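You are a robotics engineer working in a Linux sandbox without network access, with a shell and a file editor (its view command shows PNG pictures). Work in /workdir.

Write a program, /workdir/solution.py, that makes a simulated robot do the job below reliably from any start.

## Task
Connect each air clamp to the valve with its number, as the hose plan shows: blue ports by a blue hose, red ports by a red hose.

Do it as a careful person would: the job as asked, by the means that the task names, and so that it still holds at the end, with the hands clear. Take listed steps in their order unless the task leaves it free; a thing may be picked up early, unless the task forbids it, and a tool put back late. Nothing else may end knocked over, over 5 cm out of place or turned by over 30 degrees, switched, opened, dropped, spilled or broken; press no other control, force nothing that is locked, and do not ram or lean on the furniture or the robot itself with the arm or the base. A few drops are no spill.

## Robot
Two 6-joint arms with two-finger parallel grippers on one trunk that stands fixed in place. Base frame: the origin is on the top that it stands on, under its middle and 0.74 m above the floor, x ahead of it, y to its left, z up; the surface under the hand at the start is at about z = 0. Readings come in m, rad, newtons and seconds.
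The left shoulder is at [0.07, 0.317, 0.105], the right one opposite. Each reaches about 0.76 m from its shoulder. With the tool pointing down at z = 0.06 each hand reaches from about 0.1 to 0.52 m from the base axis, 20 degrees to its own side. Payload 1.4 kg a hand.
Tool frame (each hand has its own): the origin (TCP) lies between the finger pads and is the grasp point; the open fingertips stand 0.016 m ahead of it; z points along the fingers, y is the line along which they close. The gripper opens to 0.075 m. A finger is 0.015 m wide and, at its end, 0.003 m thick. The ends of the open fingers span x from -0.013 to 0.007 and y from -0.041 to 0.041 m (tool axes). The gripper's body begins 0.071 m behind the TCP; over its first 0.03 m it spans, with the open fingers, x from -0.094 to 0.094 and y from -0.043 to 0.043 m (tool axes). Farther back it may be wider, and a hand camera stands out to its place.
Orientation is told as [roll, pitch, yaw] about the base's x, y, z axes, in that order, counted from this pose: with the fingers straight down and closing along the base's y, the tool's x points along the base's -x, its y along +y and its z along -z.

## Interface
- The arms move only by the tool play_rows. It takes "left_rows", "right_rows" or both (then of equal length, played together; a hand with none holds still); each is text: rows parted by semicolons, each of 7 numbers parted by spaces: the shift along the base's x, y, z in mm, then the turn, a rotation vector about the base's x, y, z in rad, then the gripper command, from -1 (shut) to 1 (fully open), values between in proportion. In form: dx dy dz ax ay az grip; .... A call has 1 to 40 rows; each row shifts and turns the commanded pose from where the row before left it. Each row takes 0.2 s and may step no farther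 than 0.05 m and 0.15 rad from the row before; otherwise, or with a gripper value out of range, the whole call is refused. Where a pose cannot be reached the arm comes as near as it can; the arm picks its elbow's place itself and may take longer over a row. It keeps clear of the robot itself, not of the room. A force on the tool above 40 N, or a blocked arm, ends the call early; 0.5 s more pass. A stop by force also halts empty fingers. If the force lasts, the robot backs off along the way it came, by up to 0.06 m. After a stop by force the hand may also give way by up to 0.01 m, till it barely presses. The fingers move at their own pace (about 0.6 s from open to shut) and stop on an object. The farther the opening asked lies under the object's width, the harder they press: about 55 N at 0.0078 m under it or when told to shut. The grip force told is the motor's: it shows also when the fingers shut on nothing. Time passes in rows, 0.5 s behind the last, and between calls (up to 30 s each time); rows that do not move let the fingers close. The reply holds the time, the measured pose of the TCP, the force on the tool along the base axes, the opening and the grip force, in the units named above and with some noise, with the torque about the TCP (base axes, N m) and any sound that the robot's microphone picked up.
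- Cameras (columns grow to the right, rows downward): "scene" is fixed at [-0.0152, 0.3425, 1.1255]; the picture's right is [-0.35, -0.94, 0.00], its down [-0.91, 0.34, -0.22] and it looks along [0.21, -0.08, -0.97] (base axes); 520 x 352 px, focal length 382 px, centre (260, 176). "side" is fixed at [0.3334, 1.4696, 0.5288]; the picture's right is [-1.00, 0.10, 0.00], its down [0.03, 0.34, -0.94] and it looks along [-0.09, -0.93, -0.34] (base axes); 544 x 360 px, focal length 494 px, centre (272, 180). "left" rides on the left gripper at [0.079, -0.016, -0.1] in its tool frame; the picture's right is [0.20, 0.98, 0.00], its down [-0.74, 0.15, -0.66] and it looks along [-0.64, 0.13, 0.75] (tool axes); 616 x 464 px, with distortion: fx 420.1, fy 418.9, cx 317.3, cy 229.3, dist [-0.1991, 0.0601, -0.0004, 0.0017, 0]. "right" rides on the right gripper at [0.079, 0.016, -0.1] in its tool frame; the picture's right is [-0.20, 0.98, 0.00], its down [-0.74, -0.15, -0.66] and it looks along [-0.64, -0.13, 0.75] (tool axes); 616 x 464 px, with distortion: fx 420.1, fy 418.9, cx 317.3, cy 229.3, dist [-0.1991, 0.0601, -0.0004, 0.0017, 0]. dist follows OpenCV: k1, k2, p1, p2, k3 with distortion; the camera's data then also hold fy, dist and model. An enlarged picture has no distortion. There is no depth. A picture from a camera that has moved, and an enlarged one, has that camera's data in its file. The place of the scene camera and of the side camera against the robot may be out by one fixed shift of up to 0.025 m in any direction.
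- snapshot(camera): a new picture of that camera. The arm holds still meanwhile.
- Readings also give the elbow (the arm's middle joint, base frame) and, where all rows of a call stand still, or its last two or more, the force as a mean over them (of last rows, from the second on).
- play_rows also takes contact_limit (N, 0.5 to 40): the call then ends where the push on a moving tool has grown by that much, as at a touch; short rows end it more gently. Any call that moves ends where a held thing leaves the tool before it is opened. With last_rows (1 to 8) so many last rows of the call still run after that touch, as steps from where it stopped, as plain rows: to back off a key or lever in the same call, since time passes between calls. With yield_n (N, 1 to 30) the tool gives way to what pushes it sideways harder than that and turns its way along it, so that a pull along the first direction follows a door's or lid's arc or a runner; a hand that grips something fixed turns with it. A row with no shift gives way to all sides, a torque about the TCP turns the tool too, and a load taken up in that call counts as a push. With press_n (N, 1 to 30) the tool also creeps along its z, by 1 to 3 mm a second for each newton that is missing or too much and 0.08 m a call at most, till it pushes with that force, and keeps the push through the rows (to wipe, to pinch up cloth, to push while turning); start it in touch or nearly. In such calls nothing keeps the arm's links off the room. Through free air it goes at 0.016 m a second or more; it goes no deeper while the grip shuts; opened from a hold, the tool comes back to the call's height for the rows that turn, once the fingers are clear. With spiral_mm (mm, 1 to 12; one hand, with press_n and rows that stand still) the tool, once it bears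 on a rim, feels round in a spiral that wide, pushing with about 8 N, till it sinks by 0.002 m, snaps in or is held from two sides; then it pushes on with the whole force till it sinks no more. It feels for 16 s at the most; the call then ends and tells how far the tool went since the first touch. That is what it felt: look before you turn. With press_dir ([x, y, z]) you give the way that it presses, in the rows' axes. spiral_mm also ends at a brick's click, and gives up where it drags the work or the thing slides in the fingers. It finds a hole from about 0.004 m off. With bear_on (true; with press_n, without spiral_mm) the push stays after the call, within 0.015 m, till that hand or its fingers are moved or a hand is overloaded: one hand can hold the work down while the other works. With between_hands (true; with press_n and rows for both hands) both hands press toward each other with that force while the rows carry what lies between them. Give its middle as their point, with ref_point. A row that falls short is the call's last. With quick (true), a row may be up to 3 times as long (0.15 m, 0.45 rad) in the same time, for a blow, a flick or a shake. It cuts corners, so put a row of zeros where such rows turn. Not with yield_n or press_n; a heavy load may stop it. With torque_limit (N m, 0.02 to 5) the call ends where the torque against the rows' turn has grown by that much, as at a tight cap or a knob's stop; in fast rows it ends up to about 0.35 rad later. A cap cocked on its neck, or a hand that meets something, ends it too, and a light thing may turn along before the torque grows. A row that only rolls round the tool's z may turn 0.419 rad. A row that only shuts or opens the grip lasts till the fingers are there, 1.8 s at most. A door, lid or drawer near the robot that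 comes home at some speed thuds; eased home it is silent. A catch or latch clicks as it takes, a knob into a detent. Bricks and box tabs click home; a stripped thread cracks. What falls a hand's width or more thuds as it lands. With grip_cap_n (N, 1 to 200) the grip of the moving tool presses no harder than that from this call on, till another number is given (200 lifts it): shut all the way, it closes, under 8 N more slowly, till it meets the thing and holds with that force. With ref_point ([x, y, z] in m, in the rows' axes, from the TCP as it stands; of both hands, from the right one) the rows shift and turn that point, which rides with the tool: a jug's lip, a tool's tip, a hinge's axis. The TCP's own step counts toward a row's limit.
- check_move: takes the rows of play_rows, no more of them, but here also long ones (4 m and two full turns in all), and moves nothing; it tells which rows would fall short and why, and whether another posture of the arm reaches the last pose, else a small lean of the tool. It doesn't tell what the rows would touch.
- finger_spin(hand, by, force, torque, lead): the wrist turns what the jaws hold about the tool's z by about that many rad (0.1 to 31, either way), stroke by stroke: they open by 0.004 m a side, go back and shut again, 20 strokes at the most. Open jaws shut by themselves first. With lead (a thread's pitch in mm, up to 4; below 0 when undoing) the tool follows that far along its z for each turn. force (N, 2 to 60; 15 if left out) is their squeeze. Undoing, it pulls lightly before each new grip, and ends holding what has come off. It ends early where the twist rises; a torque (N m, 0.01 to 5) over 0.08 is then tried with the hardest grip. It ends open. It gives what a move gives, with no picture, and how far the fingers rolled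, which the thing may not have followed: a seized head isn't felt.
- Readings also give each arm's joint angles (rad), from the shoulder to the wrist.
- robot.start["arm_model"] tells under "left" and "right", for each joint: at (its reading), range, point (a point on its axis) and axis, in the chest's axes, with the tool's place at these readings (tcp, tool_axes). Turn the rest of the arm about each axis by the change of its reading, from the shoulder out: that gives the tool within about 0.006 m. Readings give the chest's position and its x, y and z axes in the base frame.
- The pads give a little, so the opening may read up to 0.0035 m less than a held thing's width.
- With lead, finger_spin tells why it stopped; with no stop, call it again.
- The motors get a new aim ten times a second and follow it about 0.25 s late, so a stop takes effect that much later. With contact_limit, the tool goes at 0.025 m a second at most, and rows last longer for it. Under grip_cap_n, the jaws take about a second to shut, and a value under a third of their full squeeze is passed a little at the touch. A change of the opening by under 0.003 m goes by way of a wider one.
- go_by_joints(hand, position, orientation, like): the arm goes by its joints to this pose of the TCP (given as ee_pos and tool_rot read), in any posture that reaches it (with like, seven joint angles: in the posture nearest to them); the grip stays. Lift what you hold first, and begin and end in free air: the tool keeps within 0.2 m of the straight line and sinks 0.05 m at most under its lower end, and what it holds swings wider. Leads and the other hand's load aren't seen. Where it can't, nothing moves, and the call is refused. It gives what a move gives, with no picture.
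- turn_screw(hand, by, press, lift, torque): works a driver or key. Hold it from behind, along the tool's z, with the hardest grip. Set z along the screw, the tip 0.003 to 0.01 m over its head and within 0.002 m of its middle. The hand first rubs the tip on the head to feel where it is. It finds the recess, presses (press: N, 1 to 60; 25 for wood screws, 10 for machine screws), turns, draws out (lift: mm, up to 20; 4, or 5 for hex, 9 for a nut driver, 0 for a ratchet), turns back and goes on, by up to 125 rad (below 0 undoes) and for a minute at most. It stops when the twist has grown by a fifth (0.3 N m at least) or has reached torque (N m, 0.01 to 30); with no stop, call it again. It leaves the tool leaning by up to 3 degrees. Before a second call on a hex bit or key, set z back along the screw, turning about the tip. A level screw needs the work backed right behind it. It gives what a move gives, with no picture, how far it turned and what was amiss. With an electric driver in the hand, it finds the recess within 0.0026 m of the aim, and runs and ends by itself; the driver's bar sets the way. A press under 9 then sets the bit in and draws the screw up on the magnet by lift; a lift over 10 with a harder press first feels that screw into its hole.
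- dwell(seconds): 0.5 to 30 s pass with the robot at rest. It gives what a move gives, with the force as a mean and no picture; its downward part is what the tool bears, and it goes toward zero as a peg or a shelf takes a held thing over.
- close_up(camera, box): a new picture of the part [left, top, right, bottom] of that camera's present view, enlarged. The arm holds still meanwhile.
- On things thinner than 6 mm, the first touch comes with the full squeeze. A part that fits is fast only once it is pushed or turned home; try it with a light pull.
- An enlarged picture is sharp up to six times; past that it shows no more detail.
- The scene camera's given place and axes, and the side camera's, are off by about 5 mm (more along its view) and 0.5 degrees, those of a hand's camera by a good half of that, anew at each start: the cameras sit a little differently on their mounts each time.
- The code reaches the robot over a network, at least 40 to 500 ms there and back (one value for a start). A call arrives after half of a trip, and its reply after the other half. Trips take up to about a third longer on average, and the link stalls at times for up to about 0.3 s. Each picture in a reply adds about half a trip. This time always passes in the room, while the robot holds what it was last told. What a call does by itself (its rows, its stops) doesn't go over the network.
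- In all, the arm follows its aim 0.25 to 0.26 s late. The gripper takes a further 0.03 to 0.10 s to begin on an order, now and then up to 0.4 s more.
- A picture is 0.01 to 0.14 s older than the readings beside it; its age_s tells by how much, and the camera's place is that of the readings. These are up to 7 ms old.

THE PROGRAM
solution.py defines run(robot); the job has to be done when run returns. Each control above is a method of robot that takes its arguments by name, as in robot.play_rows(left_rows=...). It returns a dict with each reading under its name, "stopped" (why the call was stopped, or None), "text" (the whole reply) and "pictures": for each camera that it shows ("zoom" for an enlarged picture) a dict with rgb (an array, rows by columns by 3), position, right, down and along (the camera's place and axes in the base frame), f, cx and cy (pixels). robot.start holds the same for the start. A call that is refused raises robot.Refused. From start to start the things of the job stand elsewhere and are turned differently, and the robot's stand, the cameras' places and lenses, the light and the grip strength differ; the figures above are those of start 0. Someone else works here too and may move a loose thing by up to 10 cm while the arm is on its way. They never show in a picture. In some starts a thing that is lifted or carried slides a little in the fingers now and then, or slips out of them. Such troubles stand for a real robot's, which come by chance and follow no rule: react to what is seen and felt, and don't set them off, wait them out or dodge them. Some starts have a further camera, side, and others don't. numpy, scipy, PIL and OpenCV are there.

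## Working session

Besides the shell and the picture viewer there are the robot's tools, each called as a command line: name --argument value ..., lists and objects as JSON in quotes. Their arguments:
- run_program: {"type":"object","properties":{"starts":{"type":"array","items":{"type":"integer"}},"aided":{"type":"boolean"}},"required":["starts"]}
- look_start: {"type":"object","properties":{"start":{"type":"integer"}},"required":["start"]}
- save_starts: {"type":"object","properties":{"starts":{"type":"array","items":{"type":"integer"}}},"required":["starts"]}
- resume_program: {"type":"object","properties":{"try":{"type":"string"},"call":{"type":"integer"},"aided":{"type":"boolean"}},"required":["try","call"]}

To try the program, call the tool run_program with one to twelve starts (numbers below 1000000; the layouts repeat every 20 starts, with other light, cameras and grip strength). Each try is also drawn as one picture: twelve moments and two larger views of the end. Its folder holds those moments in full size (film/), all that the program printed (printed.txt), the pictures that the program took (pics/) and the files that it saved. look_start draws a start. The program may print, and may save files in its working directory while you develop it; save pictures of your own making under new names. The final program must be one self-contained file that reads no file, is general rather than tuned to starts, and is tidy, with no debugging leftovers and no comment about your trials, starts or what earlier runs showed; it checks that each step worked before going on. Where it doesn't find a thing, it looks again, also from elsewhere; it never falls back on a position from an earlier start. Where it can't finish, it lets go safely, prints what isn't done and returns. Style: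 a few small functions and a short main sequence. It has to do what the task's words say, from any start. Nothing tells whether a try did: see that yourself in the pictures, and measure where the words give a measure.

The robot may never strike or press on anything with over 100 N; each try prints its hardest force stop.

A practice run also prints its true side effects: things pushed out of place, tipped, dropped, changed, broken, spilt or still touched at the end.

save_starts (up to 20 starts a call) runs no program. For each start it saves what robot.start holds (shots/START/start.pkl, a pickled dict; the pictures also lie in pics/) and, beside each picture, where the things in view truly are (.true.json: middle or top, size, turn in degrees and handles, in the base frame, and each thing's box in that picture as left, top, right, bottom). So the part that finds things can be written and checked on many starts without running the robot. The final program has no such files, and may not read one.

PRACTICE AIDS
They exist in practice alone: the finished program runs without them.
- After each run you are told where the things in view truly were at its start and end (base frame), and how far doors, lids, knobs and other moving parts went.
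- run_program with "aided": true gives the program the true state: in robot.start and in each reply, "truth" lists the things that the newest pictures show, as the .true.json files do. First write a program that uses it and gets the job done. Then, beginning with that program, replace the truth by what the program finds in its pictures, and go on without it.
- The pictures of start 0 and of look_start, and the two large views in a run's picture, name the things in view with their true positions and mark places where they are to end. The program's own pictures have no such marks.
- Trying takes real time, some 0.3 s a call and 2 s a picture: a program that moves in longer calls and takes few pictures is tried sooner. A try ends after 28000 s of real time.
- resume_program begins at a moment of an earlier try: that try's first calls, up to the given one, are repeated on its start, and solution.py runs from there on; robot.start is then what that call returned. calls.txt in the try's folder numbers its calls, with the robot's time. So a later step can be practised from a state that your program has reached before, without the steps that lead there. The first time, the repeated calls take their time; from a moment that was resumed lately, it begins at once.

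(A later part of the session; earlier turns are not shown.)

```bash
cd /workdir && cat src/z_main.py; cat dev.py | head -150
```

```text
def let_go(arm, key):
    """Frees the hand. A plug that it holds is first laid on the table."""
    try:
        if arm.held:
            lay(arm, key, 0.04)
    except Failed:
        pass
    arm.grip(0.03, grip_cap_n=200)
    arm.shift(0.04 * UP, step=0.02)


def fetch(arm, key, fumbled):
    """Picks up a plug of the right hose for this port. One that lies awkwardly or was fumbled is first towed into the open."""
    tows = 0
    for _ in range(6):
        if arm.snagged:
            raise Failed("the arm caught on something")
        arm.grip(0.075)
        arm.loose, hose = [], None
        if other_end(key) in arm.filled:
            course, risk, plug = follow_hose(arm, seated(other_end(key)), side_of(key))
            hose = course[::-1], risk[::-1]
        else:
            plug = free_plug(arm, key)
        arm.loose = [other for other in arm.loose if not plug or apart(other, plug) > 0.015]
        try:
            if plug and not fumbled and grasp_pose(arm, plug, fussy=tows % 3 < 2 and height(plug.centre, 0.025) > 0):
                fumbled = True
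                return pick(arm, plug)
            tows, fumbled = tows + 1, False
            tow(arm, key, *hose or follow_hose(arm, plug, side_of(key))[:2])
        except Failed as reason:
            dev.log("FAILED", key, reason)  #D
            dev.side(arm, True)  #D
            fumbled = fumbled and not arm.held
            let_go(arm, key)
    raise Failed("its plug could not be picked up")


def connect(arm, key, failures):
    """Fetches a plug and pushes it into this port, setting it right between the fingers where that is needed."""
    if not arm.held:
        fetch(arm, key, fumbled=failures > 0 and failures % 2 == 0)
    for stray, anew in (0, True), (0.01, False), (0.04, True), (0.02, False):
        if insert(arm, key):
            return
        reseat(arm, key, stray, anew)
    if not insert(arm, key):
        raise Failed("its plug does not sit well between the fingers")


def fill(arm, key, failures):
    """Sees that a plug is home in this port, and that it is one of the right hose."""
    if not ((failures or key in arm.latched) and recheck(arm, key)):
        connect(arm, key, failures)
    arm.filled.add(key)
    if other_end(key) in arm.filled and filled_alike(arm, key[2], side_of(key)) < 4 and mixed_up(arm, key):
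        unplug(arm, key)
        raise Failed("the plug was one of another hose")


def inspect(arm):
    """Looks over all the ports from above for any that has lost its plug. Tells whether all are filled."""
    arm.grip(0.075)
    views, arm.snagged = [], False
    for group in ("clamp", (1, 2)), ("valve", (1, 2, 3, 4)), ("clamp", (3, 4)):
        for _ in range(2):
            views.append(arm.look_at(np.array([port for (kind, n, _), port in PORTS.items() if kind == group[0] and n in group[1]]), 0.3, views))
            dev.save("top", views[-1].rgb)  #D
            empty = {key for key in PORTS if any(score > 0.72 for _, score in find_rings(views[-1], PORTS[key], 0.008, key[2]))}
            arm.filled, arm.latched = arm.filled - empty, arm.latched - empty
    dev.log("inspected", len(arm.filled))  #D
    return len(arm.filled) == len(PORTS) and not arm.snagged


def gauge(arm, ports):
    """Looks at the plugs in these ports from aside. Those that are seen to stand high are marked to be done again."""
    arm.grip(0.075)
    excess = {key: [] for key in ports}
    for group in ("clamp", -1), ("valve", -1), ("valve", 1), ("clamp", 1):
        keys = [key for key in ports if (key[0], side_of(key)) == group]
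        for heading in (135, 210, 235, 115):
            if keys:
                arm.look_at(np.array([PORTS[key] for key in keys]), 0.31, heading=heading * DEG, lean=-30 * DEG)
            for key in keys:
                gap = rise(arm.look(ball(PORTS[key] + 0.012 * UP, 0.028)), key)
                if gap is not None:
                    excess[key].append(gap - 0.0016 - 0.0003 * arm.redone.count(key))
            keys = [key for key in keys if np.median(excess[key] or 1) > 0]
    arm.raised = {key for key in ports if np.median(excess[key] or 0) > 0}
    arm.filled -= arm.raised
    arm.redone += arm.raised
    dev.log("raised", arm.raised)  #D


def fill_ports(arm):
    """Fills the ports one after another, those of a half-connected hose first, and tries again where it fails."""
    failed, gauged = [], set()
    for _ in range(70):
        key = min(ORDER, key=lambda key: (key in arm.filled, other_end(key) not in arm.filled))
        key = dev.subset(arm, ORDER, key, other_end)  #D
        if key is None: return  #D
        if arm.time > PATIENCE:
            return
        try:
            if key not in arm.filled and not arm.snagged:
                dev.checkpoint(arm, None, key)  #D
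                gauged.discard(key)
                fill(arm, key, failed.count(key))
            elif key in arm.filled and arm.filled - gauged:
                fresh, gauged = arm.filled - gauged, set(PORTS)
                gauge(arm, fresh)
            elif inspect(arm):
                return
        except (Failed, arm.robot.Refused) as reason:
            print(f"{key[0]} {key[1]}, {key[2]} port: {reason}")
            dev.log("FAILED", key, reason)  #D
            dev.side(arm, True)  #D
            failed.append(key)
            let_go(arm, key)


def run(robot):
    if robot.start["time"] > 1: return fill_ports(dev.resume(robot, Arm))  #D
    dev.S["cams"] = robot.start["pictures"]  #D
    arm = Arm(robot)
    try:
        calibrate(arm)
        fill_ports(arm)
    except (Failed, robot.Refused) as reason:
        print("Gave up:", reason)
    arm.grip(0.075)
    arm.shift(0.05 * UP)
    missing = [f"{kind} {n} {colour}" for kind, n, colour in ORDER if (kind, n, colour) not in arm.filled]
    print("Not connected: " + ", ".join(missing) if missing else "All eight hoses are connected.")
    dev.side(arm, True)  #D
    dev.S["aided"] = "truth" in robot.start; dev.judge(arm, PORTS)  #D
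"""development logging"""
import numpy as np, cv2, pickle, os, time
np.set_printoptions(suppress=True,linewidth=200,precision=2)
S=dict(calls=0,t=0,truth=[],n=0)
def fmt(a):
    if isinstance(a,np.ndarray): return np.array2string(a,precision=2 if np.abs(a).max()<10 else 1,separator=' ')
    if isinstance(a,float): return '%.2f'%a
    return str(a)
def log(*a):
    with open('log.txt','a') as f: f.write('%4d %6.1f '%(S['calls'],S['t'])+' '.join(fmt(x) for x in a)+'\n')
def seen(arm,reply):
    S['calls']+=1; S['t']=reply.get('time',S['t'])
    if 'left_ee_pos' in reply: arm.note(reply)
    if 'heard' in reply['text']: log('HEARD',[l for l in reply['text'].split('\n') if 'heard' in l])
    S['truth']=reply.get('truth',[])
def played(arm,rows,options,r):
    S['calls']+=1; S['t']=r['time']; p,R=arm.pose()
    extra=[l[:140] for l in r['text'].split('\n') if not l.startswith(('time','stops so','stopped','left_','right_','chest','left joints'))]
    hd=np.degrees(np.arctan2(-R[0,1],R[1,1])); hd=(180+hd)%360
    log('   .',len(rows),'p',p*1000,'h%.0f b%.0f'%(hd,np.degrees(np.arcsin(R[2,0]))),'F',r['left_force'],'M',r['left_moment'],'w%.1f g%.0f'%(arm.width*1000,r['left_grip_force']),options or '',(r['stopped'] or '')[:90],' | '.join(extra))
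def save(name,im):
    os.makedirs('dbg',exist_ok=True); cv2.imwrite('dbg/%04d_%s.jpg'%(S['calls'],name),np.clip(im,0,255).astype(np.uint8)[:,:,::-1])
def dump(name,obj):
    os.makedirs('dbg',exist_ok=True); pickle.dump(obj,open('dbg/%04d_%s.pkl'%(S['calls'],name),'wb'))
def state(arm):
    pickle.dump({k:v for k,v in arm.__dict__.items() if k not in('robot','off')},open('state.pkl','wb'))
def drawfit(view,c,A,outline,support,name='fit'):
    im=np.clip(view.rgb*1.3,0,255).astype(np.uint8).copy()
    for p in view.project(c+outline((view.eye-c)@A)[0]@A.T): cv2.circle(im,tuple(int(v) for v in p.round()),1,(0,255,0),-1)
    for p in S.get('edges',[]) if S.get('offline') else []: cv2.circle(im,tuple(int(v) for v in p.round()),2,(255,0,255),-1)
    cv2.putText(im,'%d s%.2f'%(S['calls'],support),(5,im.shape[0]-8),0,0.7,(255,255,0),2)
    S['im']=im
    if not S.get('offline'): save(name,im)
def truth(arm,plug,held=False):
    T=[t for t in S['truth'] if 'plug' in t['name']]
    if not T: return ''
    c,a=plug.centre,plug.axis
    if held: p,R=arm.pose(); c,a=p+R@c,R@a
    e=arm.errors; k=np.array([[np.cos(e[15]),-np.sin(e[15]),0],[np.sin(e[15]),np.cos(e[15]),0],[0,0,1]]); w=k@c+e[12:15]
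    t=min(T,key=lambda t:np.linalg.norm(t['centre']-w))
    return 'TRUE %s yaw %s tilt %s | true-mine %s mine %s'%(t['centre'],t.get('yaw'),t.get('tilt'),fmt((t['centre']-w-0.0065*(k@a))*1000),'%.0f/%.0f'%(np.degrees(np.arctan2(a[1],a[0])+e[15])-90,np.degrees(np.arccos(-a[2]))))
def side(arm,wide=False):
    cams=S['cams']
    for name in (('side','scene') if wide else ('side',)):
        if name not in cams: continue
        c=cams[name]; X=(np.array([0,0,0.05]) if wide else arm.pose()[0])+arm.errors[12:15]; d=X-c['position']; z=d@c['along']
        u=np.array([d@c['right']/z*c['f']+c['cx'],d@c['down']/z*c['f']+c['cy']]); h=c['f']*(0.24 if wide else 0.06)/z; H,W=c['rgb'].shape[:2]
        box=[max(0,u[0]-1.5*h),max(0,u[1]-h),min(W,u[0]+1.5*h),min(H,u[1]+h)]
        try: r=arm.robot.close_up(camera=name,box=[int(b) for b in box])
        except Exception as e: continue
        S['calls']+=1; save(name+('W' if wide else ''),r['pictures']['zoom']['rgb'])
LIMIT=int(open('/workdir/limit.txt').read())
def checkpoint(arm,spares,key):
    log('=====',key); os.makedirs('ck',exist_ok=True)
    pickle.dump(({k:v for k,v in arm.__dict__.items() if k not in('robot','off')},spares,{k:S[k] for k in('calls','t','cams')}),open('ck/%04d.pkl'%S['calls'],'wb'))
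def resume(robot,Arm):
    d,spares,s=pickle.load(open('/workdir/'+open('/workdir/resume.txt').read().strip(),'rb')); arm=Arm.__new__(Arm); arm.raised=set(); arm.__dict__.update(d); arm.robot=robot; S.update(s)
    return arm
def subset(arm,ORDER,key,other_end):
    if S['t']>TIME: return None
    if (FIRST,LIMIT)==(0,16): return key
    m=[k for k in ORDER[FIRST:LIMIT] if k not in arm.filled]
    return min(m,key=lambda k:other_end(k) not in arm.filled,default=None)
def true_plug(arm,near):
    """true sleeve centre (fixture frame), tilt; aided only"""
    if not S.get('aided'): return None
    r=arm.robot.snapshot(camera='left'); seen(arm,r); e=arm.errors; K=np.array([[np.cos(e[15]),-np.sin(e[15]),0],[np.sin(e[15]),np.cos(e[15]),0],[0,0,1]])
    T=[t for t in r['truth'] if 'plug' in t['name']]
    if not T: return None
    t=min(T,key=lambda t:np.linalg.norm(t['centre']-(K@near+e[12:15])))
    return '%s tilt %s'%(fmt((K.T@(t['centre']-e[12:15]))*1000),t['tilt'])

def followed(arm,path,reply,start):
    with open('moves.txt','a') as f: f.write(' '.join('%.5f'%v for v in (S['calls'],bool(reply['stopped']),start is not None,*path[0],*path[-2],*path[-1],*arm.q))+'\n')
def judge(arm,PORTS):
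    if not S.get('aided') or LIMIT<8: return
    o=np.array([0.355,0.25,0]); hoses=[]
    c=S['cams']['scene']; d=o+[[-0.1,-0.2,0.05],[0.17,-0.2,0.05],[0.17,-0.01,0.05],[-0.1,-0.1,0.05]]-c['position']; u=np.c_[d@c['right'],d@c['down']]/(d@c['along'])[:,None]*c['f']+[c['cx'],c['cy']]
    for T in (arm.robot.snapshot(camera='scene')['truth'],arm.robot.close_up(camera='scene',box=[int(v) for v in (*u.min(0),*u.max(0))])['truth'],arm.robot.snapshot(camera='left')['truth']):
      for t in T:
        if t['name'].endswith('clamp hose'): hoses.append([])
        elif 'plug' in t['name'] and hoses:
            c=np.array(t['centre']); k=min(PORTS,key=lambda k:np.linalg.norm(PORTS[k]+o-c)); d=np.linalg.norm((PORTS[k]+o-c)[:2])
            hoses[-1].append('%s%d%s:%.0f'%(k[0][0],k[1],k[2][0],c[2]*1000) if d<0.006 else '(%.0f,%.0f,%.0f)'%tuple((c-o)*1000))
    print(' | '.join(sorted({' '.join(sorted(h)) for h in hoses if len(h)==2})))
def traced(arm,views,plug,course,ev,end,arrivals):
    best={}
    for m,c,e in arrivals:
        if e is not None: k=tuple((e.centre*1000).round()[:2]); best[k]=max(best.get(k,(-9,0)),(round(float(m),2),len(c)))
    log('trace',len(views),''.join('%d'%round(x) for x in ev[0][0]),'denied %.2f'%ev[1].mean(),'end',course[-1]*1000,' '.join('(%d,%d):%.2f/%d'%(*k,*v) for k,v in best.items()))
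    ims=[]
    for v in views:
        im=v.rgb.clip(0,255).astype(np.uint8).copy()
        for i,(p,s) in enumerate(zip(v.project(course),ev[0][0])):
            cv2.circle(im,tuple(int(x) for x in p),2,(0,255,0) if s>1.5 else (255,255,0),-1)
        ims.append(im)
    S['ims']=ims
    if S.get('offline'): return
    if len(views)>2: save('trace',np.hstack(ims))
    dump('trace',([(dict(v.picture,rgb=v.rgb.clip(0,255).astype(np.uint8)),v.eye,v.axes) for v in views[-1 if len(views)>2 else 0:]],plug,arm.loose,arm.unhidden>0.5))
TIME=2700; FIRST=0
```

```bash
cd /workdir && cat solution.py && sed -n 590,735p runs/048_start278/calls.txt | cut -c1-150
```

```text
def run(robot):
    print("\n".join(l for l in robot.play_rows(left_rows="0 0 0 0 0 0 -1")["text"].split("\n") if l.startswith("stop")))
590 945.0 s play_rows
591 945.2 s close_up
592 946.4 s play_rows
593 948.7 s play_rows
594 949.6 s play_rows
595 950.5 s play_rows
596 952.4 s play_rows
597 953.9 s play_rows
598 955.1 s play_rows
599 956.0 s play_rows
600 957.2 s play_rows
601 958.5 s play_rows
602 958.7 s close_up
603 966.3 s play_rows
604 968.0 s play_rows
605 968.9 s play_rows
606 969.8 s play_rows
607 970.0 s close_up
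608 971.2 s play_rows
609 972.1 s play_rows
610 973.4 s play_rows
611 975.9 s play_rows
612 977.4 s play_rows
613 980.3 s play_rows
614 982.1 s play_rows
615 983.2 s play_rows
616 984.5 s play_rows
617 984.7 s close_up
618 986.8 s play_rows
619 988.1 s play_rows
620 992.4 s play_rows
621 992.6 s snapshot
622 998.5 s play_rows
623 998.7 s close_up
624 1000.1 s play_rows
625 1001.4 s play_rows
626 1002.3 s play_rows
627 1003.2 s play_rows
628 1004.1 s play_rows
629 1006.1 s play_rows
630 1007.2 s play_rows
631 1008.5 s play_rows
632 1008.8 s close_up
633 1013.3 s play_rows
634 1015.0 s play_rows
635 1016.1 s play_rows
636 1016.3 s close_up
637 1017.5 s play_rows
638 1018.4 s play_rows
639 1019.7 s play_rows
640 1021.2 s play_rows
641 1022.3 s play_rows
642 1024.2 s play_rows
643 1025.3 s play_rows
644 1026.5 s play_rows
645 1027.8 s play_rows
646 1028.0 s close_up
647 1029.7 s play_rows
648 1031.0 s play_rows
649 1036.3 s play_rows
650 1036.6 s snapshot
651 1039.0 s play_rows
652 1039.2 s snapshot
653 1042.7 s play_rows
654 1042.9 s snapshot
655 1048.5 s play_rows
656 1048.7 s close_up
657 1050.2 s play_rows
658 1051.5 s play_rows
659 1052.4 s play_rows
660 1053.4 s play_rows
661 1055.2 s play_rows
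662 1056.2 s play_rows
663 1057.3 s play_rows
664 1058.6 s play_rows
665 1058.8 s close_up
666 1066.0 s play_rows
667 1067.7 s play_rows
668 1068.6 s play_rows
669 1069.5 s play_rows
670 1070.4 s play_rows
671 1070.7 s close_up
672 1071.8 s play_rows
673 1072.8 s play_rows
674 1073.7 s play_rows
675 1075.0 s play_rows
676 1077.5 s play_rows
677 1079.2 s play_rows
678 1080.6 s play_rows
679 1083.5 s play_rows
680 1084.9 s play_rows
681 1086.8 s play_rows
682 1087.0 s close_up
683 1089.8 s play_rows
684 1091.5 s play_rows
685 1092.6 s play_rows
686 1093.9 s play_rows
687 1094.2 s close_up
688 1096.1 s play_rows
689 1097.2 s play_rows
690 1100.1 s play_rows
691 1100.3 s snapshot
692 1100.6 s close_up
693 1101.0 s close_up
694 1101.4 s close_up
695 1101.8 s close_up
696 1104.2 s play_rows
697 1104.4 s snapshot
698 1104.8 s close_up
699 1105.2 s close_up
700 1105.6 s close_up
701 1106.0 s close_up
702 1108.2 s play_rows
703 1108.5 s snapshot
704 1108.8 s close_up
705 1109.2 s close_up
706 1109.6 s close_up
707 1110.0 s close_up
708 1113.6 s play_rows
709 1113.8 s snapshot
710 1114.1 s close_up
711 1117.7 s play_rows
712 1117.9 s snapshot
713 1118.3 s close_up
714 1118.7 s close_up
715 1119.1 s close_up
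716 1119.5 s close_up
717 1120.6 s play_rows
718 1122.9 s play_rows
719 1123.2 s snapshot
720 1126.3 s play_rows
721 1126.5 s snapshot
722 1128.8 s play_rows
723 1129.1 s snapshot
724 1131.6 s play_rows
725 1131.8 s snapshot
726 1134.9 s play_rows
727 1135.1 s snapshot
728 1137.0 s play_rows
729 1137.2 s snapshot
730 1138.3 s play_rows
731 1139.4 s play_rows
```

resume_program --try "048_start278" --call 622

```text
start 278: the program ran to its end; ended at 1000 s after 1 calls; force stops 1, the hardest at 42 N; side effects: none; picture: runs/052_start278/film.png
truly, at the start (base frame, m): blue clamp hose middle [0.23, 0.606, 0.003]; blue hose plug middle [0.178, 0.504, 0.007], turned 163.0 degrees; blue hose plug middle [0.216, 0.492, 0.007], turned 163.0 degrees; red clamp hose middle [0.332, 0.628, 0.003]; red hose plug middle [0.304, 0.517, 0.007], turned 176.0 degrees; red hose plug middle [0.344, 0.514, 0.007], turned 176.0 degrees; blue clamp hose middle [0.41, 0.637, 0.003]; blue hose plug middle [0.394, 0.524, 0.007], turned -178.0 degrees; blue hose plug middle [0.434, 0.525, 0.007], turned -178.0 degrees; red clamp hose middle [0.562, 0.639, 0.003]; red hose plug middle [0.512, 0.536, 0.007], turned 164.0 degrees; red hose plug middle [0.551, 0.525, 0.007], turned 164.0 degrees; blue clamp hose middle [0.166, -0.025, 0.003]; blue hose plug middle [0.11, 0.075, 0.007], turned 19.0 degrees; blue hose plug middle [0.148, 0.088, 0.007], turned 19.0 degrees; red clamp hose middle [0.29, -0.146, 0.003]
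truly, at the end (base frame, m): blue clamp hose middle [0.398, 0.352, 0.103]; blue hose plug middle [0.467, 0.282, 0.055], turned -18.0 degrees; blue hose plug middle [0.265, 0.377, 0.055], turned 100.0 degrees; red clamp hose middle [0.467, 0.411, 0.075]; red hose plug middle [0.499, 0.346, 0.055], turned 7.0 degrees; red hose plug middle [0.365, 0.41, 0.055], turned 88.0 degrees; blue clamp hose middle [0.443, 0.413, 0.106]; blue hose plug middle [0.466, 0.346, 0.055], turned 9.0 degrees; blue hose plug middle [0.365, 0.377, 0.055], turned 88.0 degrees; red clamp hose middle [0.393, 0.363, 0.113]; red hose plug middle [0.499, 0.282, 0.055], turned -15.0 degrees; red hose plug middle [0.265, 0.41, 0.055], turned 104.0 degrees; blue clamp hose middle [0.166, -0.025, 0.003]; blue hose plug middle [0.11, 0.075, 0.007], turned 19.0 degrees; blue hose plug middle [0.148, 0.088, 0.007], turned 19.0 degrees; red clamp hose middle [0.454, 0.077, 0.102]
stops so far: 2, the hardest at 42 N
```

```bash
cd /workdir && cat > solution.py <<'E'
def run(robot):
    print(robot.start["text"][:700])
    print("\n".join(l for l in robot.dwell(seconds=0.5)["text"].split("\n") if l.startswith("stop")))
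E
ls runs/048_start278; cat runs/048_start278/printed.txt; ls runs/052_start278; cat runs/052_start278/calls.txt | tail -3
```

```text
calls.txt
film.png
printed.txt
solution.py
All eight hoses are connected.
calls.txt
film
film.png
printed.txt
solution.py
621 993.1 s snapshot
622 998.9 s play_rows
623 1000.2 s play_rows
```

resume_program --try "048_start278" --call 676

```text
start 278: the program ran to its end; ended at 1071 s after 1 calls; force stops 0; side effects: none; picture: runs/053_start278/film.png
truly, at the start (base frame, m): blue clamp hose middle [0.23, 0.606, 0.003]; blue hose plug middle [0.178, 0.504, 0.007], turned 163.0 degrees; blue hose plug middle [0.216, 0.492, 0.007], turned 163.0 degrees; red clamp hose middle [0.332, 0.628, 0.003]; red hose plug middle [0.304, 0.517, 0.007], turned 176.0 degrees; red hose plug middle [0.344, 0.514, 0.007], turned 176.0 degrees; blue clamp hose middle [0.41, 0.637, 0.003]; blue hose plug middle [0.394, 0.524, 0.007], turned -178.0 degrees; blue hose plug middle [0.434, 0.525, 0.007], turned -178.0 degrees; red clamp hose middle [0.562, 0.639, 0.003]; red hose plug middle [0.512, 0.536, 0.007], turned 164.0 degrees; red hose plug middle [0.551, 0.525, 0.007], turned 164.0 degrees; blue clamp hose middle [0.166, -0.025, 0.003]; blue hose plug middle [0.11, 0.075, 0.007], turned 19.0 degrees; blue hose plug middle [0.148, 0.088, 0.007], turned 19.0 degrees; red clamp hose middle [0.29, -0.146, 0.003]
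truly, at the end (base frame, m): blue clamp hose middle [0.398, 0.352, 0.102]; blue hose plug middle [0.467, 0.282, 0.055], turned -18.0 degrees; blue hose plug middle [0.265, 0.377, 0.055], turned 100.0 degrees; red clamp hose middle [0.467, 0.411, 0.075]; red hose plug middle [0.499, 0.346, 0.055], turned 7.0 degrees; red hose plug middle [0.365, 0.41, 0.055], turned 88.0 degrees; blue clamp hose middle [0.443, 0.413, 0.106]; blue hose plug middle [0.466, 0.346, 0.055], turned 9.0 degrees; blue hose plug middle [0.365, 0.377, 0.055], turned 88.0 degrees; red clamp hose middle [0.394, 0.365, 0.109]; red hose plug middle [0.499, 0.282, 0.055], turned -15.0 degrees; red hose plug middle [0.265, 0.41, 0.055], turned 104.0 degrees; blue clamp hose middle [0.166, -0.025, 0.003]; blue hose plug middle [0.11, 0.075, 0.007], turned 19.0 degrees; blue hose plug middle [0.148, 0.088, 0.007], turned 19.0 degrees; red clamp hose middle [0.454, 0.077, 0.102]
time: 1069.5
left_ee_pos: [0.4766, 0.2317, 0.1669]
left_tool_rot: [-1.655, 0.133, 1.77]
left_force: [1.0, 0.4, -1.5]
left_moment: [0.02, -0.06, -0.01]
left_gripper_width: 0.0001
left_grip_force: 41.0
left_joint angles: [0.239, 0.169, 0.0, 2.74, -1.429, 2.018, 1.663]
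left_elbow: [0.1233, 0.2851, 0.3669]
right_ee_pos: [0.3983, -0.2977, 0.1314]
right_tool_rot: [0.004, -0.003, -0.005]
right_force: [-0.2, -0.8, 0.0]
right_moment: [-0.01, 0.0, 0.0]
right_gripper_width: 0.0749
right_grip_force: 0.0
right_joint angles: [0.005, 0.433, 0.0, 1.271, 1.435, 1.567, 0.009]
right_elbow: [0.1911, -0.2986, 0.3478]
left joints allow a turn about the tool's z of: [3.665, -0.349]
chest position: [0.0, 0.0, 0.105
stops so far: 2, the hardest at 42 N
```

```bash
cd /workdir && python3 - <<'E'
def rd(n): return {int(l.split()[0]):float(l.split()[1]) for l in open(f'runs/{n}_start278/calls.txt') if l[0].isdigit()}
a=rd('048')
for n in ('049','050','051','052','053'):
    b=rd(n); last=0; out=[]
    for k in sorted(b):
        if k in a and abs(b[k]-a[k]-last)>0.15: last=b[k]-a[k]; out.append((k,round(last,1)))
    print(n,len(b),out[:60])
E
ls runs/053_start278 runs/053_start278/film; head -5 runs/048_start278/calls.txt
```

```text
049 195 []
050 426 [(426, -1.0)]
051 592 [(494, 0.3), (509, 0.5), (522, 0.1), (524, 0.5), (533, 0.7), (539, 0.9), (540, 0.6), (543, 0.4), (550, 0.6), (554, 0.2), (560, 0.5), (565, 0.8), (572, 0.2), (574, -0.4)]
052 623 [(591, -0.3), (592, -0.1), (595, 0.2), (612, 0.4), (613, 0.6), (622, 0.4), (623, 1.5)]
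053 677 [(622, 0.4), (629, 0.1), (647, -0.1), (649, -4.2), (655, -4.9), (657, -5.1), (661, -5.6), (666, -7.2), (667, -7.8), (675, -8.0), (677, -8.5)]
runs/053_start278:
calls.txt
film
film.png
printed.txt
solution.py

runs/053_start278/film:
00_993s.png
01_993s.png
02_993s.png
03_1046s.png
04_1046s.png
05_1046s.png
06_1046s.png
07_1046s.png
08_1046s.png
09_1071s.png
10_1071s.png
11_1071s.png
1 5.4 s play_rows
2 5.6 s snapshot
3 13.7 s play_rows
4 13.9 s snapshot
5 17.3 s play_rows
```

View /workdir/runs/052_start278/film.png

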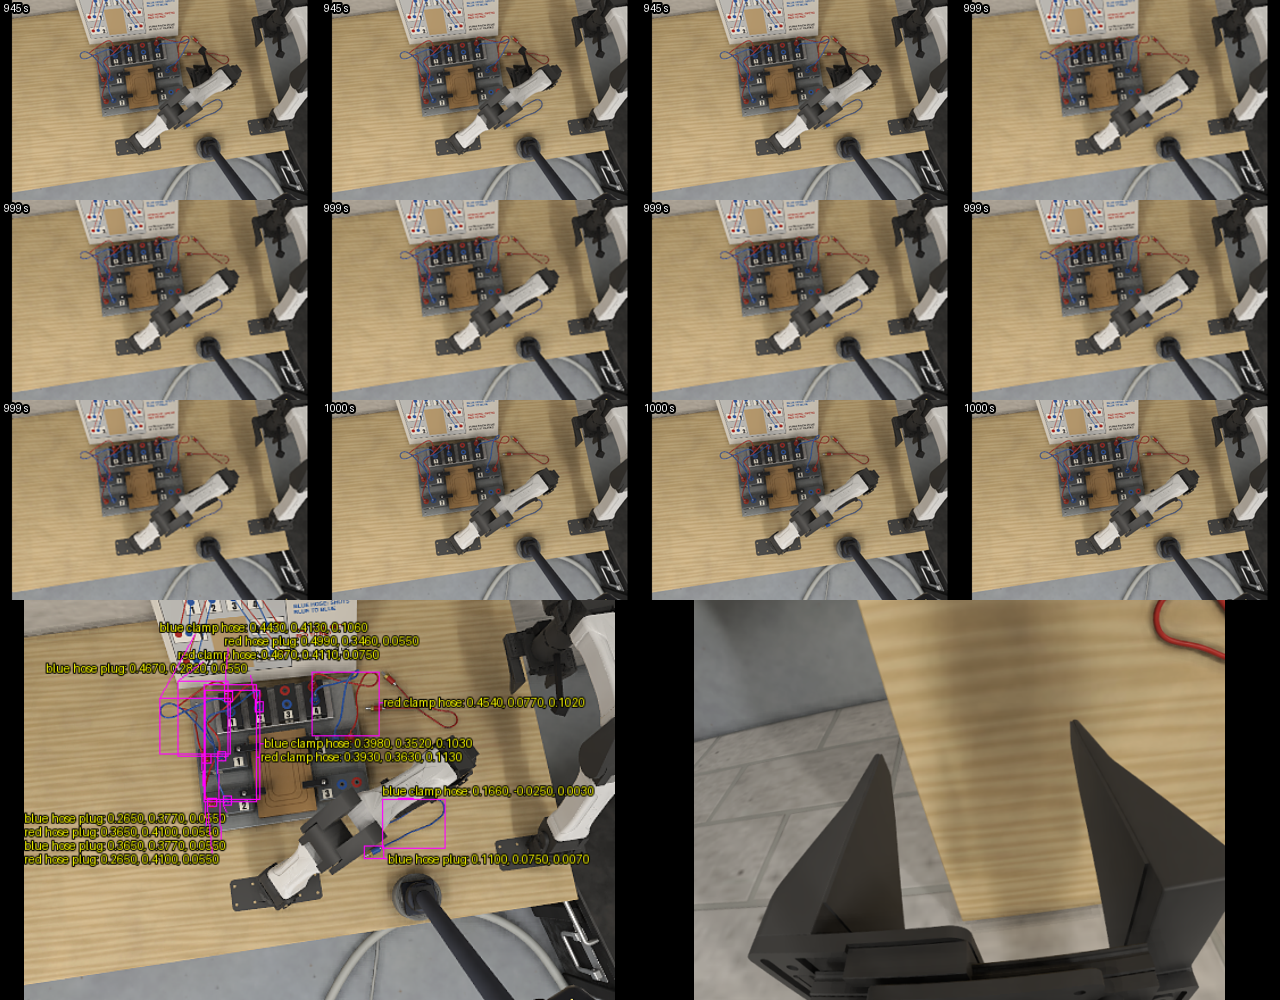

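```bash
cd /workdir && python3 - <<'E'
L=[l.split() for l in open('runs/048_start278/calls.txt') if l[0].isdigit()]
t=0; s=''
for l in L:
    d=float(l[1])-t; t=float(l[1]); k=l[3]
    s+={'play_rows':'%.1f '%d,'snapshot':'S ','close_up':'Z[%s]\n'%l[0]}[k]
import re
s=re.sub(r'\n(?=Z)',' ',s)
print(s)
E
grep -h -o -i "force[^|]*" runs/0[3-4]*/log.txt | sed 's/[0-9.]\+/N/g' | cut -c1-70 | sort | uniq -c | sort -rn | head
```

```text
5.4 S 8.1 S 3.4 S 3.0 S 3.0 S 3.3 S 1.6 2.8 S 6.5 Z[17]
1.4 1.3 1.0 1.7 1.2 1.3 Z[24]
4.3 1.8 0.9 Z[28]
1.3 1.4 1.9 1.3 0.9 2.6 1.4 1.5 Z[37]
2.1 1.3 1.6 1.4 Z[42]
2.1 1.3 5.1 S 3.0 S 2.5 S 6.2 Z[52]
1.4 1.5 1.7 1.1 1.3 Z[58]
6.4 1.7 0.9 Z[62]
1.2 0.9 0.9 1.0 1.5 2.3 1.5 0.9 2.5 1.4 1.7 Z[74]
2.5 1.6 1.1 1.3 Z[79]
2.2 1.3 5.0 S 4.2 Z[85]
1.5 1.4 0.9 1.9 1.1 1.1 Z[92]
2.4 2.0 1.4 2.1 1.2 1.1 Z[99]
1.2 1.3 1.1 1.3 Z[104]
5.8 1.7 Z[107]
1.4 1.0 1.3 1.7 1.3 1.4 2.3 1.4 1.5 Z[117]
2.2 1.4 1.5 1.3 Z[122]
2.0 1.3 3.2 S 3.5 S 2.9 S 6.4 Z[132]
1.4 1.7 0.9 1.8 1.1 1.3 Z[139]
5.6 1.7 0.9 Z[143]
1.2 0.9 0.9 1.0 1.2 2.2 1.7 0.9 2.5 1.4 1.6 Z[155]
2.6 1.7 1.7 2.0 1.4 Z[161]
2.1 1.3 3.9 S 3.4 Z[167]
1.4 1.6 0.9 0.9 0.9 2.1 1.1 1.1 1.3 Z[177]
2.8 1.4 1.3 1.3 1.1 1.7 1.5 1.4 1.6 1.1 1.3 1.2 2.1 1.4 3.1 1.4 1.1 Z[195]
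1.2 1.2 1.1 1.1 Z[200]
6.9 1.8 1.0 Z[204]
1.2 0.9 1.3 1.5 1.1 0.9 1.3 Z[212]
1.2 1.0 Z[215]
1.2 0.9 1.3 1.5 1.3 1.9 1.1 1.1 1.3 Z[225]
1.1 1.4 3.2 S 3.5 S 2.3 S 5.7 Z[235]
3.6 Z[237]
1.3 2.2 0.9 1.9 1.1 1.3 Z[244]
7.7 1.8 0.9 0.9 Z[249]
1.2 0.9 0.9 1.1 1.3 2.5 1.5 2.9 1.5 1.1 1.4 Z[261]
2.3 1.3 5.3 S 4.4 Z[267]
1.4 1.5 1.9 1.1 1.3 Z[273]
5.2 1.7 0.9 Z[277]
1.4 1.3 1.5 1.1 1.4 2.0 1.0 1.3 Z[286]
1.8 1.1 1.8 1.3 Z[291]
1.2 1.3 4.2 S 3.6 S 4.3 S 7.1 Z[301]
1.4 1.5 0.9 0.9 1.9 1.1 1.3 Z[309]
7.6 1.7 0.9 1.0 Z[314]
1.2 0.9 1.3 2.5 1.6 2.7 1.5 1.1 1.3 Z[324]
2.1 1.3 4.1 S 6.6 Z[330]
1.4 1.3 0.9 1.9 1.1 1.4 Z[337]
2.6 1.7 1.3 1.5 1.4 1.9 1.4 1.5 1.1 Z[347]
1.4 1.4 1.1 1.3 Z[352]
5.8 1.8 0.9 1.0 Z[357]
1.2 0.9 1.3 1.9 1.3 2.3 1.3 1.1 1.4 Z[367]
2.1 1.3 4.7 S 2.4 S 2.5 S 6.4 Z[377]
1.4 1.5 1.0 0.9 1.8 1.1 1.3 Z[385]
2.4 1.9 1.3 1.3 1.4 2.0 1.2 1.6 Z[394]
1.3 1.2 1.2 1.3 1.2 Z[400]
6.6 1.7 0.9 Z[404]
1.2 0.9 0.9 0.9 1.3 2.3 1.7 1.2 1.3 Z[414]
1.4 1.0 Z[417]
1.2 1.3 2.3 1.3 3.0 1.7 1.9 Z[425]
1.4 1.3 Z[428]
6.8 2.0 1.4 2.0 1.2 1.3 Z[435]
1.8 1.3 1.2 1.3 Z[440]
7.0 1.7 0.9 0.9 Z[445]
1.2 1.5 2.3 1.6 2.7 1.5 1.1 1.3 Z[454]
2.2 1.3 4.7 S 4.4 Z[460]
1.4 1.3 1.9 1.1 1.3 Z[466]
2.8 1.8 1.3 1.4 1.4 2.9 1.5 1.4 Z[475]
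1.7 1.2 1.5 1.5 1.1 1.4 Z[482]
5.6 1.7 0.9 Z[486]
1.2 0.9 1.0 1.3 2.1 1.3 2.7 1.5 1.1 1.3 Z[497]
2.4 1.3 4.7 S 3.8 S 5.5 S 8.4 Z[507]
1.7 1.4 2.0 1.1 1.3 Z[513]
7.6 1.7 0.9 Z[517]
1.1 1.3 2.3 1.7 1.4 3.1 0.9 1.9 Z[526]
2.6 1.5 1.1 1.3 Z[531]
2.2 1.1 4.3 S 6.3 Z[537]
1.4 1.3 1.2 0.9 2.1 1.2 1.1 1.3 Z[546]
3.1 1.9 1.2 1.4 1.4 2.9 1.4 1.6 Z[555]
1.4 1.5 1.4 1.2 1.1 1.3 Z[562]
5.2 1.7 0.9 Z[566]
1.2 1.0 1.3 1.8 1.3 1.4 2.2 1.4 1.3 Z[576]
2.2 1.3 1.1 1.3 Z[581]
1.8 1.3 5.0 S 7.3 S 3.0 S 8.9 Z[591]
1.2 2.3 0.9 0.9 1.9 1.5 1.2 0.9 1.2 1.3 Z[602]
7.6 1.7 0.9 0.9 Z[607]
1.2 0.9 1.3 2.5 1.5 2.9 1.8 1.1 1.3 Z[617]
2.1 1.3 4.3 S 5.9 Z[623]
1.4 1.3 0.9 0.9 0.9 2.0 1.1 1.3 Z[632]
4.5 1.7 1.1 Z[636]
1.2 0.9 1.3 1.5 1.1 1.9 1.1 1.2 1.3 Z[646]
1.7 1.3 5.3 S 2.4 S 3.5 S 5.6 Z[656]
1.5 1.3 0.9 1.0 1.8 1.0 1.1 1.3 Z[665]
7.2 1.7 0.9 0.9 0.9 Z[671]
1.1 1.0 0.9 1.3 2.5 1.7 1.4 2.9 1.4 1.9 Z[682]
2.8 1.7 1.1 1.3 Z[687]
1.9 1.1 2.9 S Z[692] Z[693] Z[694] Z[695]
2.4 S Z[698] Z[699] Z[700] Z[701]
2.2 S Z[704] Z[705] Z[706] Z[707]
3.6 S Z[710]
3.6 S Z[713] Z[714] Z[715] Z[716]
1.1 2.3 S 3.1 S 2.3 S 2.5 S 3.1 S 1.9 S 1.1 1.1 
   3962 force on the tool changed by as much as was asked; the c 
     45 force on the tool passed its limit at N N (the readings 
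     13 force on the tool passed its limit at N N (the reading 
      4 force on the tool passed its limit at N N (the readings heard: snap
      2 force on the tool passed its limit at N N (the readings left hand out 
      1 force on the tool passed its limit at N N (the readings heard: pop, th
      1 force on the tool passed its limit at N N (the reading heard: pop
      1 force on the tool changed by as much as was asked; the c heard: pop
```

```bash
cd /workdir && grep -n -i "force\|blocked" runs/0[2-4]*/log.txt | cut -c1-260 | tail -50
```

```text
runs/046_start266/log.txt:126: 103  169.9    . 1 p [-70.9 351.3  27.1] h151 b33 F [-1.1, -0.4, 0.4] M [0.02, -0.02, -0.05] w21.7 g0 {'contact_limit': 6} stopped in row 1 (left hand): the force on the tool changed by as much as was asked; the c 
runs/046_start266/log.txt:127: 104  171.4    . 1 p [-71.8 351.9  26. ] h151 b34 F [2.2, 0.8, 1.8] M [-0.01, 0.0, -0.03] w21.7 g0 {'contact_limit': 9} stopped in row 1 (left hand): the force on the tool changed by as much as was asked; the c 
runs/046_start266/log.txt:161: 130  214.6    . 1 p [ 66.8 273.2  19.7] h281 b18 F [1.8, 2.2, 0.7] M [-0.05, -0.02, 0.02] w22.8 g0 {'contact_limit': 6} stopped in row 1 (left hand): the force on the tool changed by as much as was asked; the c 
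runs/046_start266/log.txt:209: 166  269.5    . 1 p [-17.9 238.7  18.5] h167 b23 F [2.4, -0.3, 2.3] M [-0.01, 0.02, 0.05] w21.0 g0 {'contact_limit': 6} stopped in row 1 (left hand): the force on the tool changed by as much as was asked; the c 
runs/046_start266/log.txt:251: 198  316.9    . 1 p [203.1 259.6  21.8] h257 b-13 F [2.6, 1.1, 2.0] M [0.0, 0.03, 0.02] w22.8 g0 {'contact_limit': 6} stopped in row 1 (left hand): the force on the tool changed by as much as was asked; the c 
runs/046_start266/log.txt:258: 204  325.2    . 1 p [140.5 228.9  20.5] h300 b-12 F [-1.0, -0.6, 1.0] M [-0.04, -0.01, -0.03] w13.6 g58 {'contact_limit': 6} stopped in row 1 (left hand): the force on the tool changed by as much as was asked; the c 
runs/046_start266/log.txt:262: 207  330.2    . 1 p [136.5 235.6  22.3] h300 b34 F [-0.5, -0.2, 0.4] M [-0.05, -0.03, -0.01] w13.2 g4 {'contact_limit': 6} stopped in row 1 (left hand): the force on the tool changed by as much as was asked; the c 
runs/046_start266/log.txt:267: 211  334.2    . 1 p [136.1 235.4  21.8] h300 b33 F [-2.4, -0.8, 0.4] M [0.02, -0.02, 0.02] w18.7 g0 {'contact_limit': 6} stopped in row 1 (left hand): the force on the tool changed by as much as was asked; the c 
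runs/046_start266/log.txt:306: 241  379.2    . 1 p [ -0.1 211.1  17.7] h337 b33 F [-0.1, 0.5, 0.7] M [0.02, -0.02, 0.0] w25.9 g0 {'contact_limit': 6} stopped in row 1 (left hand): the force on the tool changed by as much as was asked; the c 
runs/046_start266/log.txt:346: 273  431.6    . 1 p [-110.6  360.7   30. ] h143 b34 F [0.4, -0.1, 0.9] M [0.04, 0.02, -0.06] w21.0 g0 {'contact_limit': 6} stopped in row 1 (left hand): the force on the tool changed by as much as was asked; the c 
runs/046_start266/log.txt:347: 274  433.2    . 1 p [-111.8  366.8   29.4] h142 b36 F [-0.1, 0.5, 0.3] M [0.02, 0.02, -0.01] w21.0 g0 {'contact_limit': 9} stopped in row 1 (left hand): the force on the tool changed by as much as was asked; the c 
runs/046_start266/log.txt:348: 275  434.9    . 1 p [-111.8  367.    29.6] h143 b36 F [0.0, 0.6, 1.1] M [-0.02, 0.06, -0.03] w21.0 g0 {'contact_limit': 12} stopped in row 1 (left hand): the force on the tool changed by as much as was asked; the c 
runs/046_start266/log.txt:385: 308  487.0    . 1 p [-40.6 257.8  19.5] h260 b23 F [-0.3, -0.9, -0.4] M [-0.01, 0.02, 0.04] w21.0 g0 {'contact_limit': 6} stopped in row 1 (left hand): the force on the tool changed by as much as was asked; the c 
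runs/046_start266/log.txt:437: 345  542.6    . 1 p [-105.3  302.2   18.8] h136 b28 F [0.4, 0.4, 0.1] M [0.03, 0.01, 0.0] w24.4 g0 {'contact_limit': 6} stopped in row 1 (left hand): the force on the tool changed by as much as was asked; the c 
runs/046_start266/log.txt:485: 381  601.7    . 1 p [ -16.4 -280.    20.5] h113 b2 F [-2.6, 2.7, -0.2] M [0.0, 0.01, 0.03] w20.8 g0 {'contact_limit': 6} stopped in row 1 (left hand): the force on the tool changed by as much as was asked; the c 
runs/046_start266/log.txt:491: 386  609.0    . 1 p [  16.9 -233.7   18.3] h60 b2 F [-1.5, 0.2, 1.5] M [-0.06, 0.0, -0.01] w14.2 g58 {'contact_limit': 6} stopped in row 1 (left hand): the force on the tool changed by as much as was asked; the c 
runs/046_start266/log.txt:495: 389  613.5    . 1 p [  14.3 -238.3   20.8] h59 b34 F [1.0, -2.1, 1.7] M [-0.01, 0.04, 0.0] w14.6 g10 {'contact_limit': 6} stopped in row 1 (left hand): the force on the tool changed by as much as was asked; the c 
runs/046_start266/log.txt:500: 393  617.2    . 1 p [  14.9 -237.1   21.6] h60 b33 F [-1.3, 3.1, 0.6] M [-0.03, -0.01, 0.0] w19.0 g0 {'contact_limit': 6} stopped in row 1 (left hand): the force on the tool changed by as much as was asked; the c 
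runs/046_start266/log.txt:548: 429  676.2    . 1 p [ -91.3 -219.6   21.2] h80 b24 F [-0.7, 1.2, -0.3] M [0.0, 0.05, -0.02] w23.1 g0 {'contact_limit': 6} stopped in row 1 (left hand): the force on the tool changed by as much as was asked; the c 
runs/046_start266/log.txt:591: 461  732.6    . 1 p [  98.  -249.    32.5] h266 b28 F [-1.5, 0.5, 0.7] M [0.07, 0.01, -0.02] w22.6 g0 {'contact_limit': 6} stopped in row 1 (left hand): the force on the tool changed by as much as was asked; the c 
runs/046_start266/log.txt:592: 462  734.0    . 1 p [  98.9 -249.4   31.7] h266 b28 F [-2.7, 0.5, -0.1] M [0.02, 0.0, -0.03] w22.6 g0 {'contact_limit': 9} stopped in row 1 (left hand): the force on the tool changed by as much as was asked; the c 
runs/046_start266/log.txt:612: 475  757.7    . 5 p [   4.7 -120.8   71.2] h160 b-52 F [-12.8, 4.3, 15.3] M [0.01, -0.15, 0.03] w12.3 g56  stopped in row 5 (left hand): the force on the tool passed its limit at 42 N (the readings 
runs/046_start266/log.txt:696: 536  842.5    . 1 p [  80.2 -323.9   25.9] h250 b13 F [-3.0, 2.0, -0.4] M [0.02, 0.04, 0.03] w13.8 g58 {'contact_limit': 6} stopped in row 1 (left hand): the force on the tool changed by as much as was asked; the c 
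runs/046_start266/log.txt:697: 537  843.9    . 1 p [  82.  -324.6   22.3] h250 b13 F [-2.4, 1.6, -1.1] M [0.0, 0.01, 0.02] w13.8 g58 {'contact_limit': 9} stopped in row 1 (left hand): the force on the tool changed by as much as was asked; the c 
runs/046_start266/log.txt:698: 538  845.2    . 1 p [  81.  -324.7   22.3] h250 b13 F [-2.1, 0.9, -0.4] M [-0.02, -0.01, 0.02] w13.8 g58 {'contact_limit': 12} stopped in row 1 (left hand): the force on the tool changed by as much as was asked; the c 
runs/046_start266/log.txt:702: 541  849.2    . 1 p [  82.8 -320.7   24.7] h250 b34 F [-2.3, 1.8, 0.9] M [-0.03, 0.0, -0.02] w14.0 g9 {'contact_limit': 6} stopped in row 1 (left hand): the force on the tool changed by as much as was asked; the c 
runs/046_start266/log.txt:707: 545  853.0    . 1 p [  83.3 -320.3   25. ] h250 b35 F [-2.7, 1.1, 0.8] M [0.01, 0.01, -0.03] w19.0 g0 {'contact_limit': 6} stopped in row 1 (left hand): the force on the tool changed by as much as was asked; the c 
runs/046_start266/log.txt:708: 546  854.5    . 1 p [  83.4 -320.4   24.7] h250 b35 F [-2.0, 1.1, 2.0] M [0.13, -0.07, 0.04] w19.0 g0 {'contact_limit': 9} stopped in row 1 (left hand): the force on the tool changed by as much as was asked; the c 
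runs/046_start266/log.txt:744: 575  898.8    . 1 p [ 145.3 -259.9   24.3] h67 b12 F [2.3, -2.7, 2.9] M [-0.02, 0.08, -0.01] w20.9 g0 {'contact_limit': 6} stopped in row 1 (left hand): the force on the tool changed by as much as was asked; the c 
runs/046_start266/log.txt:751: 581  906.6    . 1 p [  76.6 -231.5   26.1] h50 b13 F [-2.0, 2.2, -0.5] M [-0.03, 0.0, 0.02] w12.3 g58 {'contact_limit': 6} stopped in row 1 (left hand): the force on the tool changed by as much as was asked; the c 
runs/046_start266/log.txt:755: 584  910.6    . 1 p [  74.7 -234.9   26.1] h49 b34 F [0.6, -2.3, 0.1] M [-0.01, 0.01, 0.03] w13.1 g10 {'contact_limit': 6} stopped in row 1 (left hand): the force on the tool changed by as much as was asked; the c 
runs/046_start266/log.txt:760: 588  914.7    . 1 p [  74.7 -229.8   22. ] h50 b33 F [-0.5, 0.7, -0.3] M [-0.01, 0.01, 0.02] w18.4 g0 {'contact_limit': 6} stopped in row 1 (left hand): the force on the tool changed by as much as was asked; the c 
runs/046_start266/log.txt:767: 595  921.5    . 1 p [  74.  -235.4   23. ] h50 b34 F [0.1, 0.2, 0.2] M [-0.02, 0.01, 0.0] w13.7 g58 {'contact_limit': 6} stopped in row 1 (left hand): the force on the tool changed by as much as was asked; the c 
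runs/046_start266/log.txt:786: 612  944.5    . 1 p [ 119.2 -253.7   20.5] h39 b33 F [1.7, -3.1, 2.1] M [-0.02, 0.02, 0.01] w21.1 g0 {'contact_limit': 6} stopped in row 1 (left hand): the force on the tool changed by as much as was asked; the c 
runs/046_start266/log.txt:826: 642  997.7    . 1 p [ -46.7 -206.2   25.1] h14 b17 F [-1.3, 1.1, 0.3] M [0.03, 0.0, -0.02] w24.8 g0 {'contact_limit': 6} stopped in row 1 (left hand): the force on the tool changed by as much as was asked; the c 
runs/046_start266/log.txt:829: 644 1000.4    . 1 p [ -43.9 -215.    24. ] h15 b17 F [0.7, -0.6, 0.3] M [0.04, -0.04, 0.0] w24.8 g0 {'contact_limit': 6} stopped in row 1 (left hand): the force on the tool changed by as much as was asked; the c 
runs/046_start266/log.txt:874: 679 1058.2    . 1 p [-110.7 -265.1   21.2] h69 b17 F [-1.4, 1.0, -0.2] M [0.02, 0.01, -0.01] w21.7 g0 {'contact_limit': 6} stopped in row 1 (left hand): the force on the tool changed by as much as was asked; the c 
runs/046_start266/log.txt:919: 712 1108.2    . 1 p [-144.  -215.8   20.5] h165 b18 F [-0.6, 0.6, -0.4] M [-0.05, 0.03, 0.02] w22.7 g0 {'contact_limit': 6} stopped in row 1 (left hand): the force on the tool changed by as much as was asked; the c 
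runs/047_start255/log.txt:16: 848 1268.9    . 1 p [-222.1 -210.5   20.2] h156 b33 F [0.7, -0.3, -0.1] M [0.01, 0.0, 0.02] w26.1 g0 {'contact_limit': 6} stopped in row 1 (left hand): the force on the tool changed by as much as was asked; the c 
runs/047_start255/log.txt:83: 912 1341.1    . 33 p [ -30.2 -203.3  145.4] h59 b22 F [-1.7, 6.8, -6.1] M [-0.26, -0.17, 0.1] w12.3 g60  stopped in row 26 (left hand): the force on the tool passed its limit at 40 N (the reading heard: pop
runs/047_start255/log.txt:160: 988 1460.1    . 1 p [  60.3 -209.9   18.5] h143 b-3 F [-2.4, 2.2, -1.1] M [-0.01, 0.02, -0.03] w21.3 g0 {'contact_limit': 6} stopped in row 1 (left hand): the force on the tool changed by as much as was asked; the c 
runs/047_start255/log.txt:166: 993 1468.1    . 1 p [  77.9 -223.3   18.4] h50 b-7 F [-1.0, 1.8, -0.2] M [0.0, -0.01, 0.02] w12.3 g60 {'contact_limit': 6} stopped in row 1 (left hand): the force on the tool changed by as much as was asked; the c 
runs/047_start255/log.txt:170: 996 1473.0    . 1 p [  73.1 -226.4   24.2] h49 b36 F [0.6, -1.2, 1.1] M [0.04, 0.02, -0.03] w12.9 g10 {'contact_limit': 6} stopped in row 1 (left hand): the force on the tool changed by as much as was asked; the c 
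runs/047_start255/log.txt:171: 997 1474.5    . 1 p [  73.1 -225.5   24.4] h50 b36 F [0.4, 1.7, 0.4] M [0.01, -0.03, 0.02] w12.9 g10 {'contact_limit': 9} stopped in row 1 (left hand): the force on the tool changed by as much as was asked; the c 
runs/047_start255/log.txt:177:1002 1479.0    . 1 p [  71.7 -224.8   22.8] h50 b34 F [-1.8, 3.3, 0.3] M [0.03, 0.0, -0.03] w18.9 g0 {'contact_limit': 6} stopped in row 1 (left hand): the force on the tool changed by as much as was asked; the c 
runs/047_start255/log.txt:178:1003 1480.5    . 1 p [  72.8 -223.3   22.5] h50 b36 F [-0.1, 0.7, 1.6] M [0.05, 0.02, 0.01] w18.9 g0 {'contact_limit': 9} stopped in row 1 (left hand): the force on the tool changed by as much as was asked; the c 
runs/047_start255/log.txt:229:1041 1541.5    . 1 p [  13.1 -214.5   20.1] h139 b2 F [-0.8, 1.3, -0.3] M [0.01, 0.01, -0.01] w20.9 g0 {'contact_limit': 6} stopped in row 1 (left hand): the force on the tool changed by as much as was asked; the c 
runs/047_start255/log.txt:236:1047 1550.3    . 1 p [  -1.8 -230.5   19.9] h50 b3 F [-1.1, 2.4, -1.1] M [0.0, -0.02, 0.05] w13.7 g60 {'contact_limit': 6} stopped in row 1 (left hand): the force on the tool changed by as much as was asked; the c 
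runs/047_start255/log.txt:240:1050 1554.8    . 1 p [  -3.4 -235.3   21.2] h49 b35 F [0.3, -1.2, 1.7] M [-0.01, -0.01, 0.02] w13.0 g4 {'contact_limit': 6} stopped in row 1 (left hand): the force on the tool changed by as much as was asked; the c 
runs/047_start255/log.txt:245:1054 1558.2    . 1 p [  -5.5 -236.    20.6] h50 b33 F [-0.8, 0.4, -0.2] M [0.01, -0.02, -0.01] w19.2 g0 {'contact_limit': 6} stopped in row 1 (left hand): the force on the tool changed by as much as was asked; the c 
```

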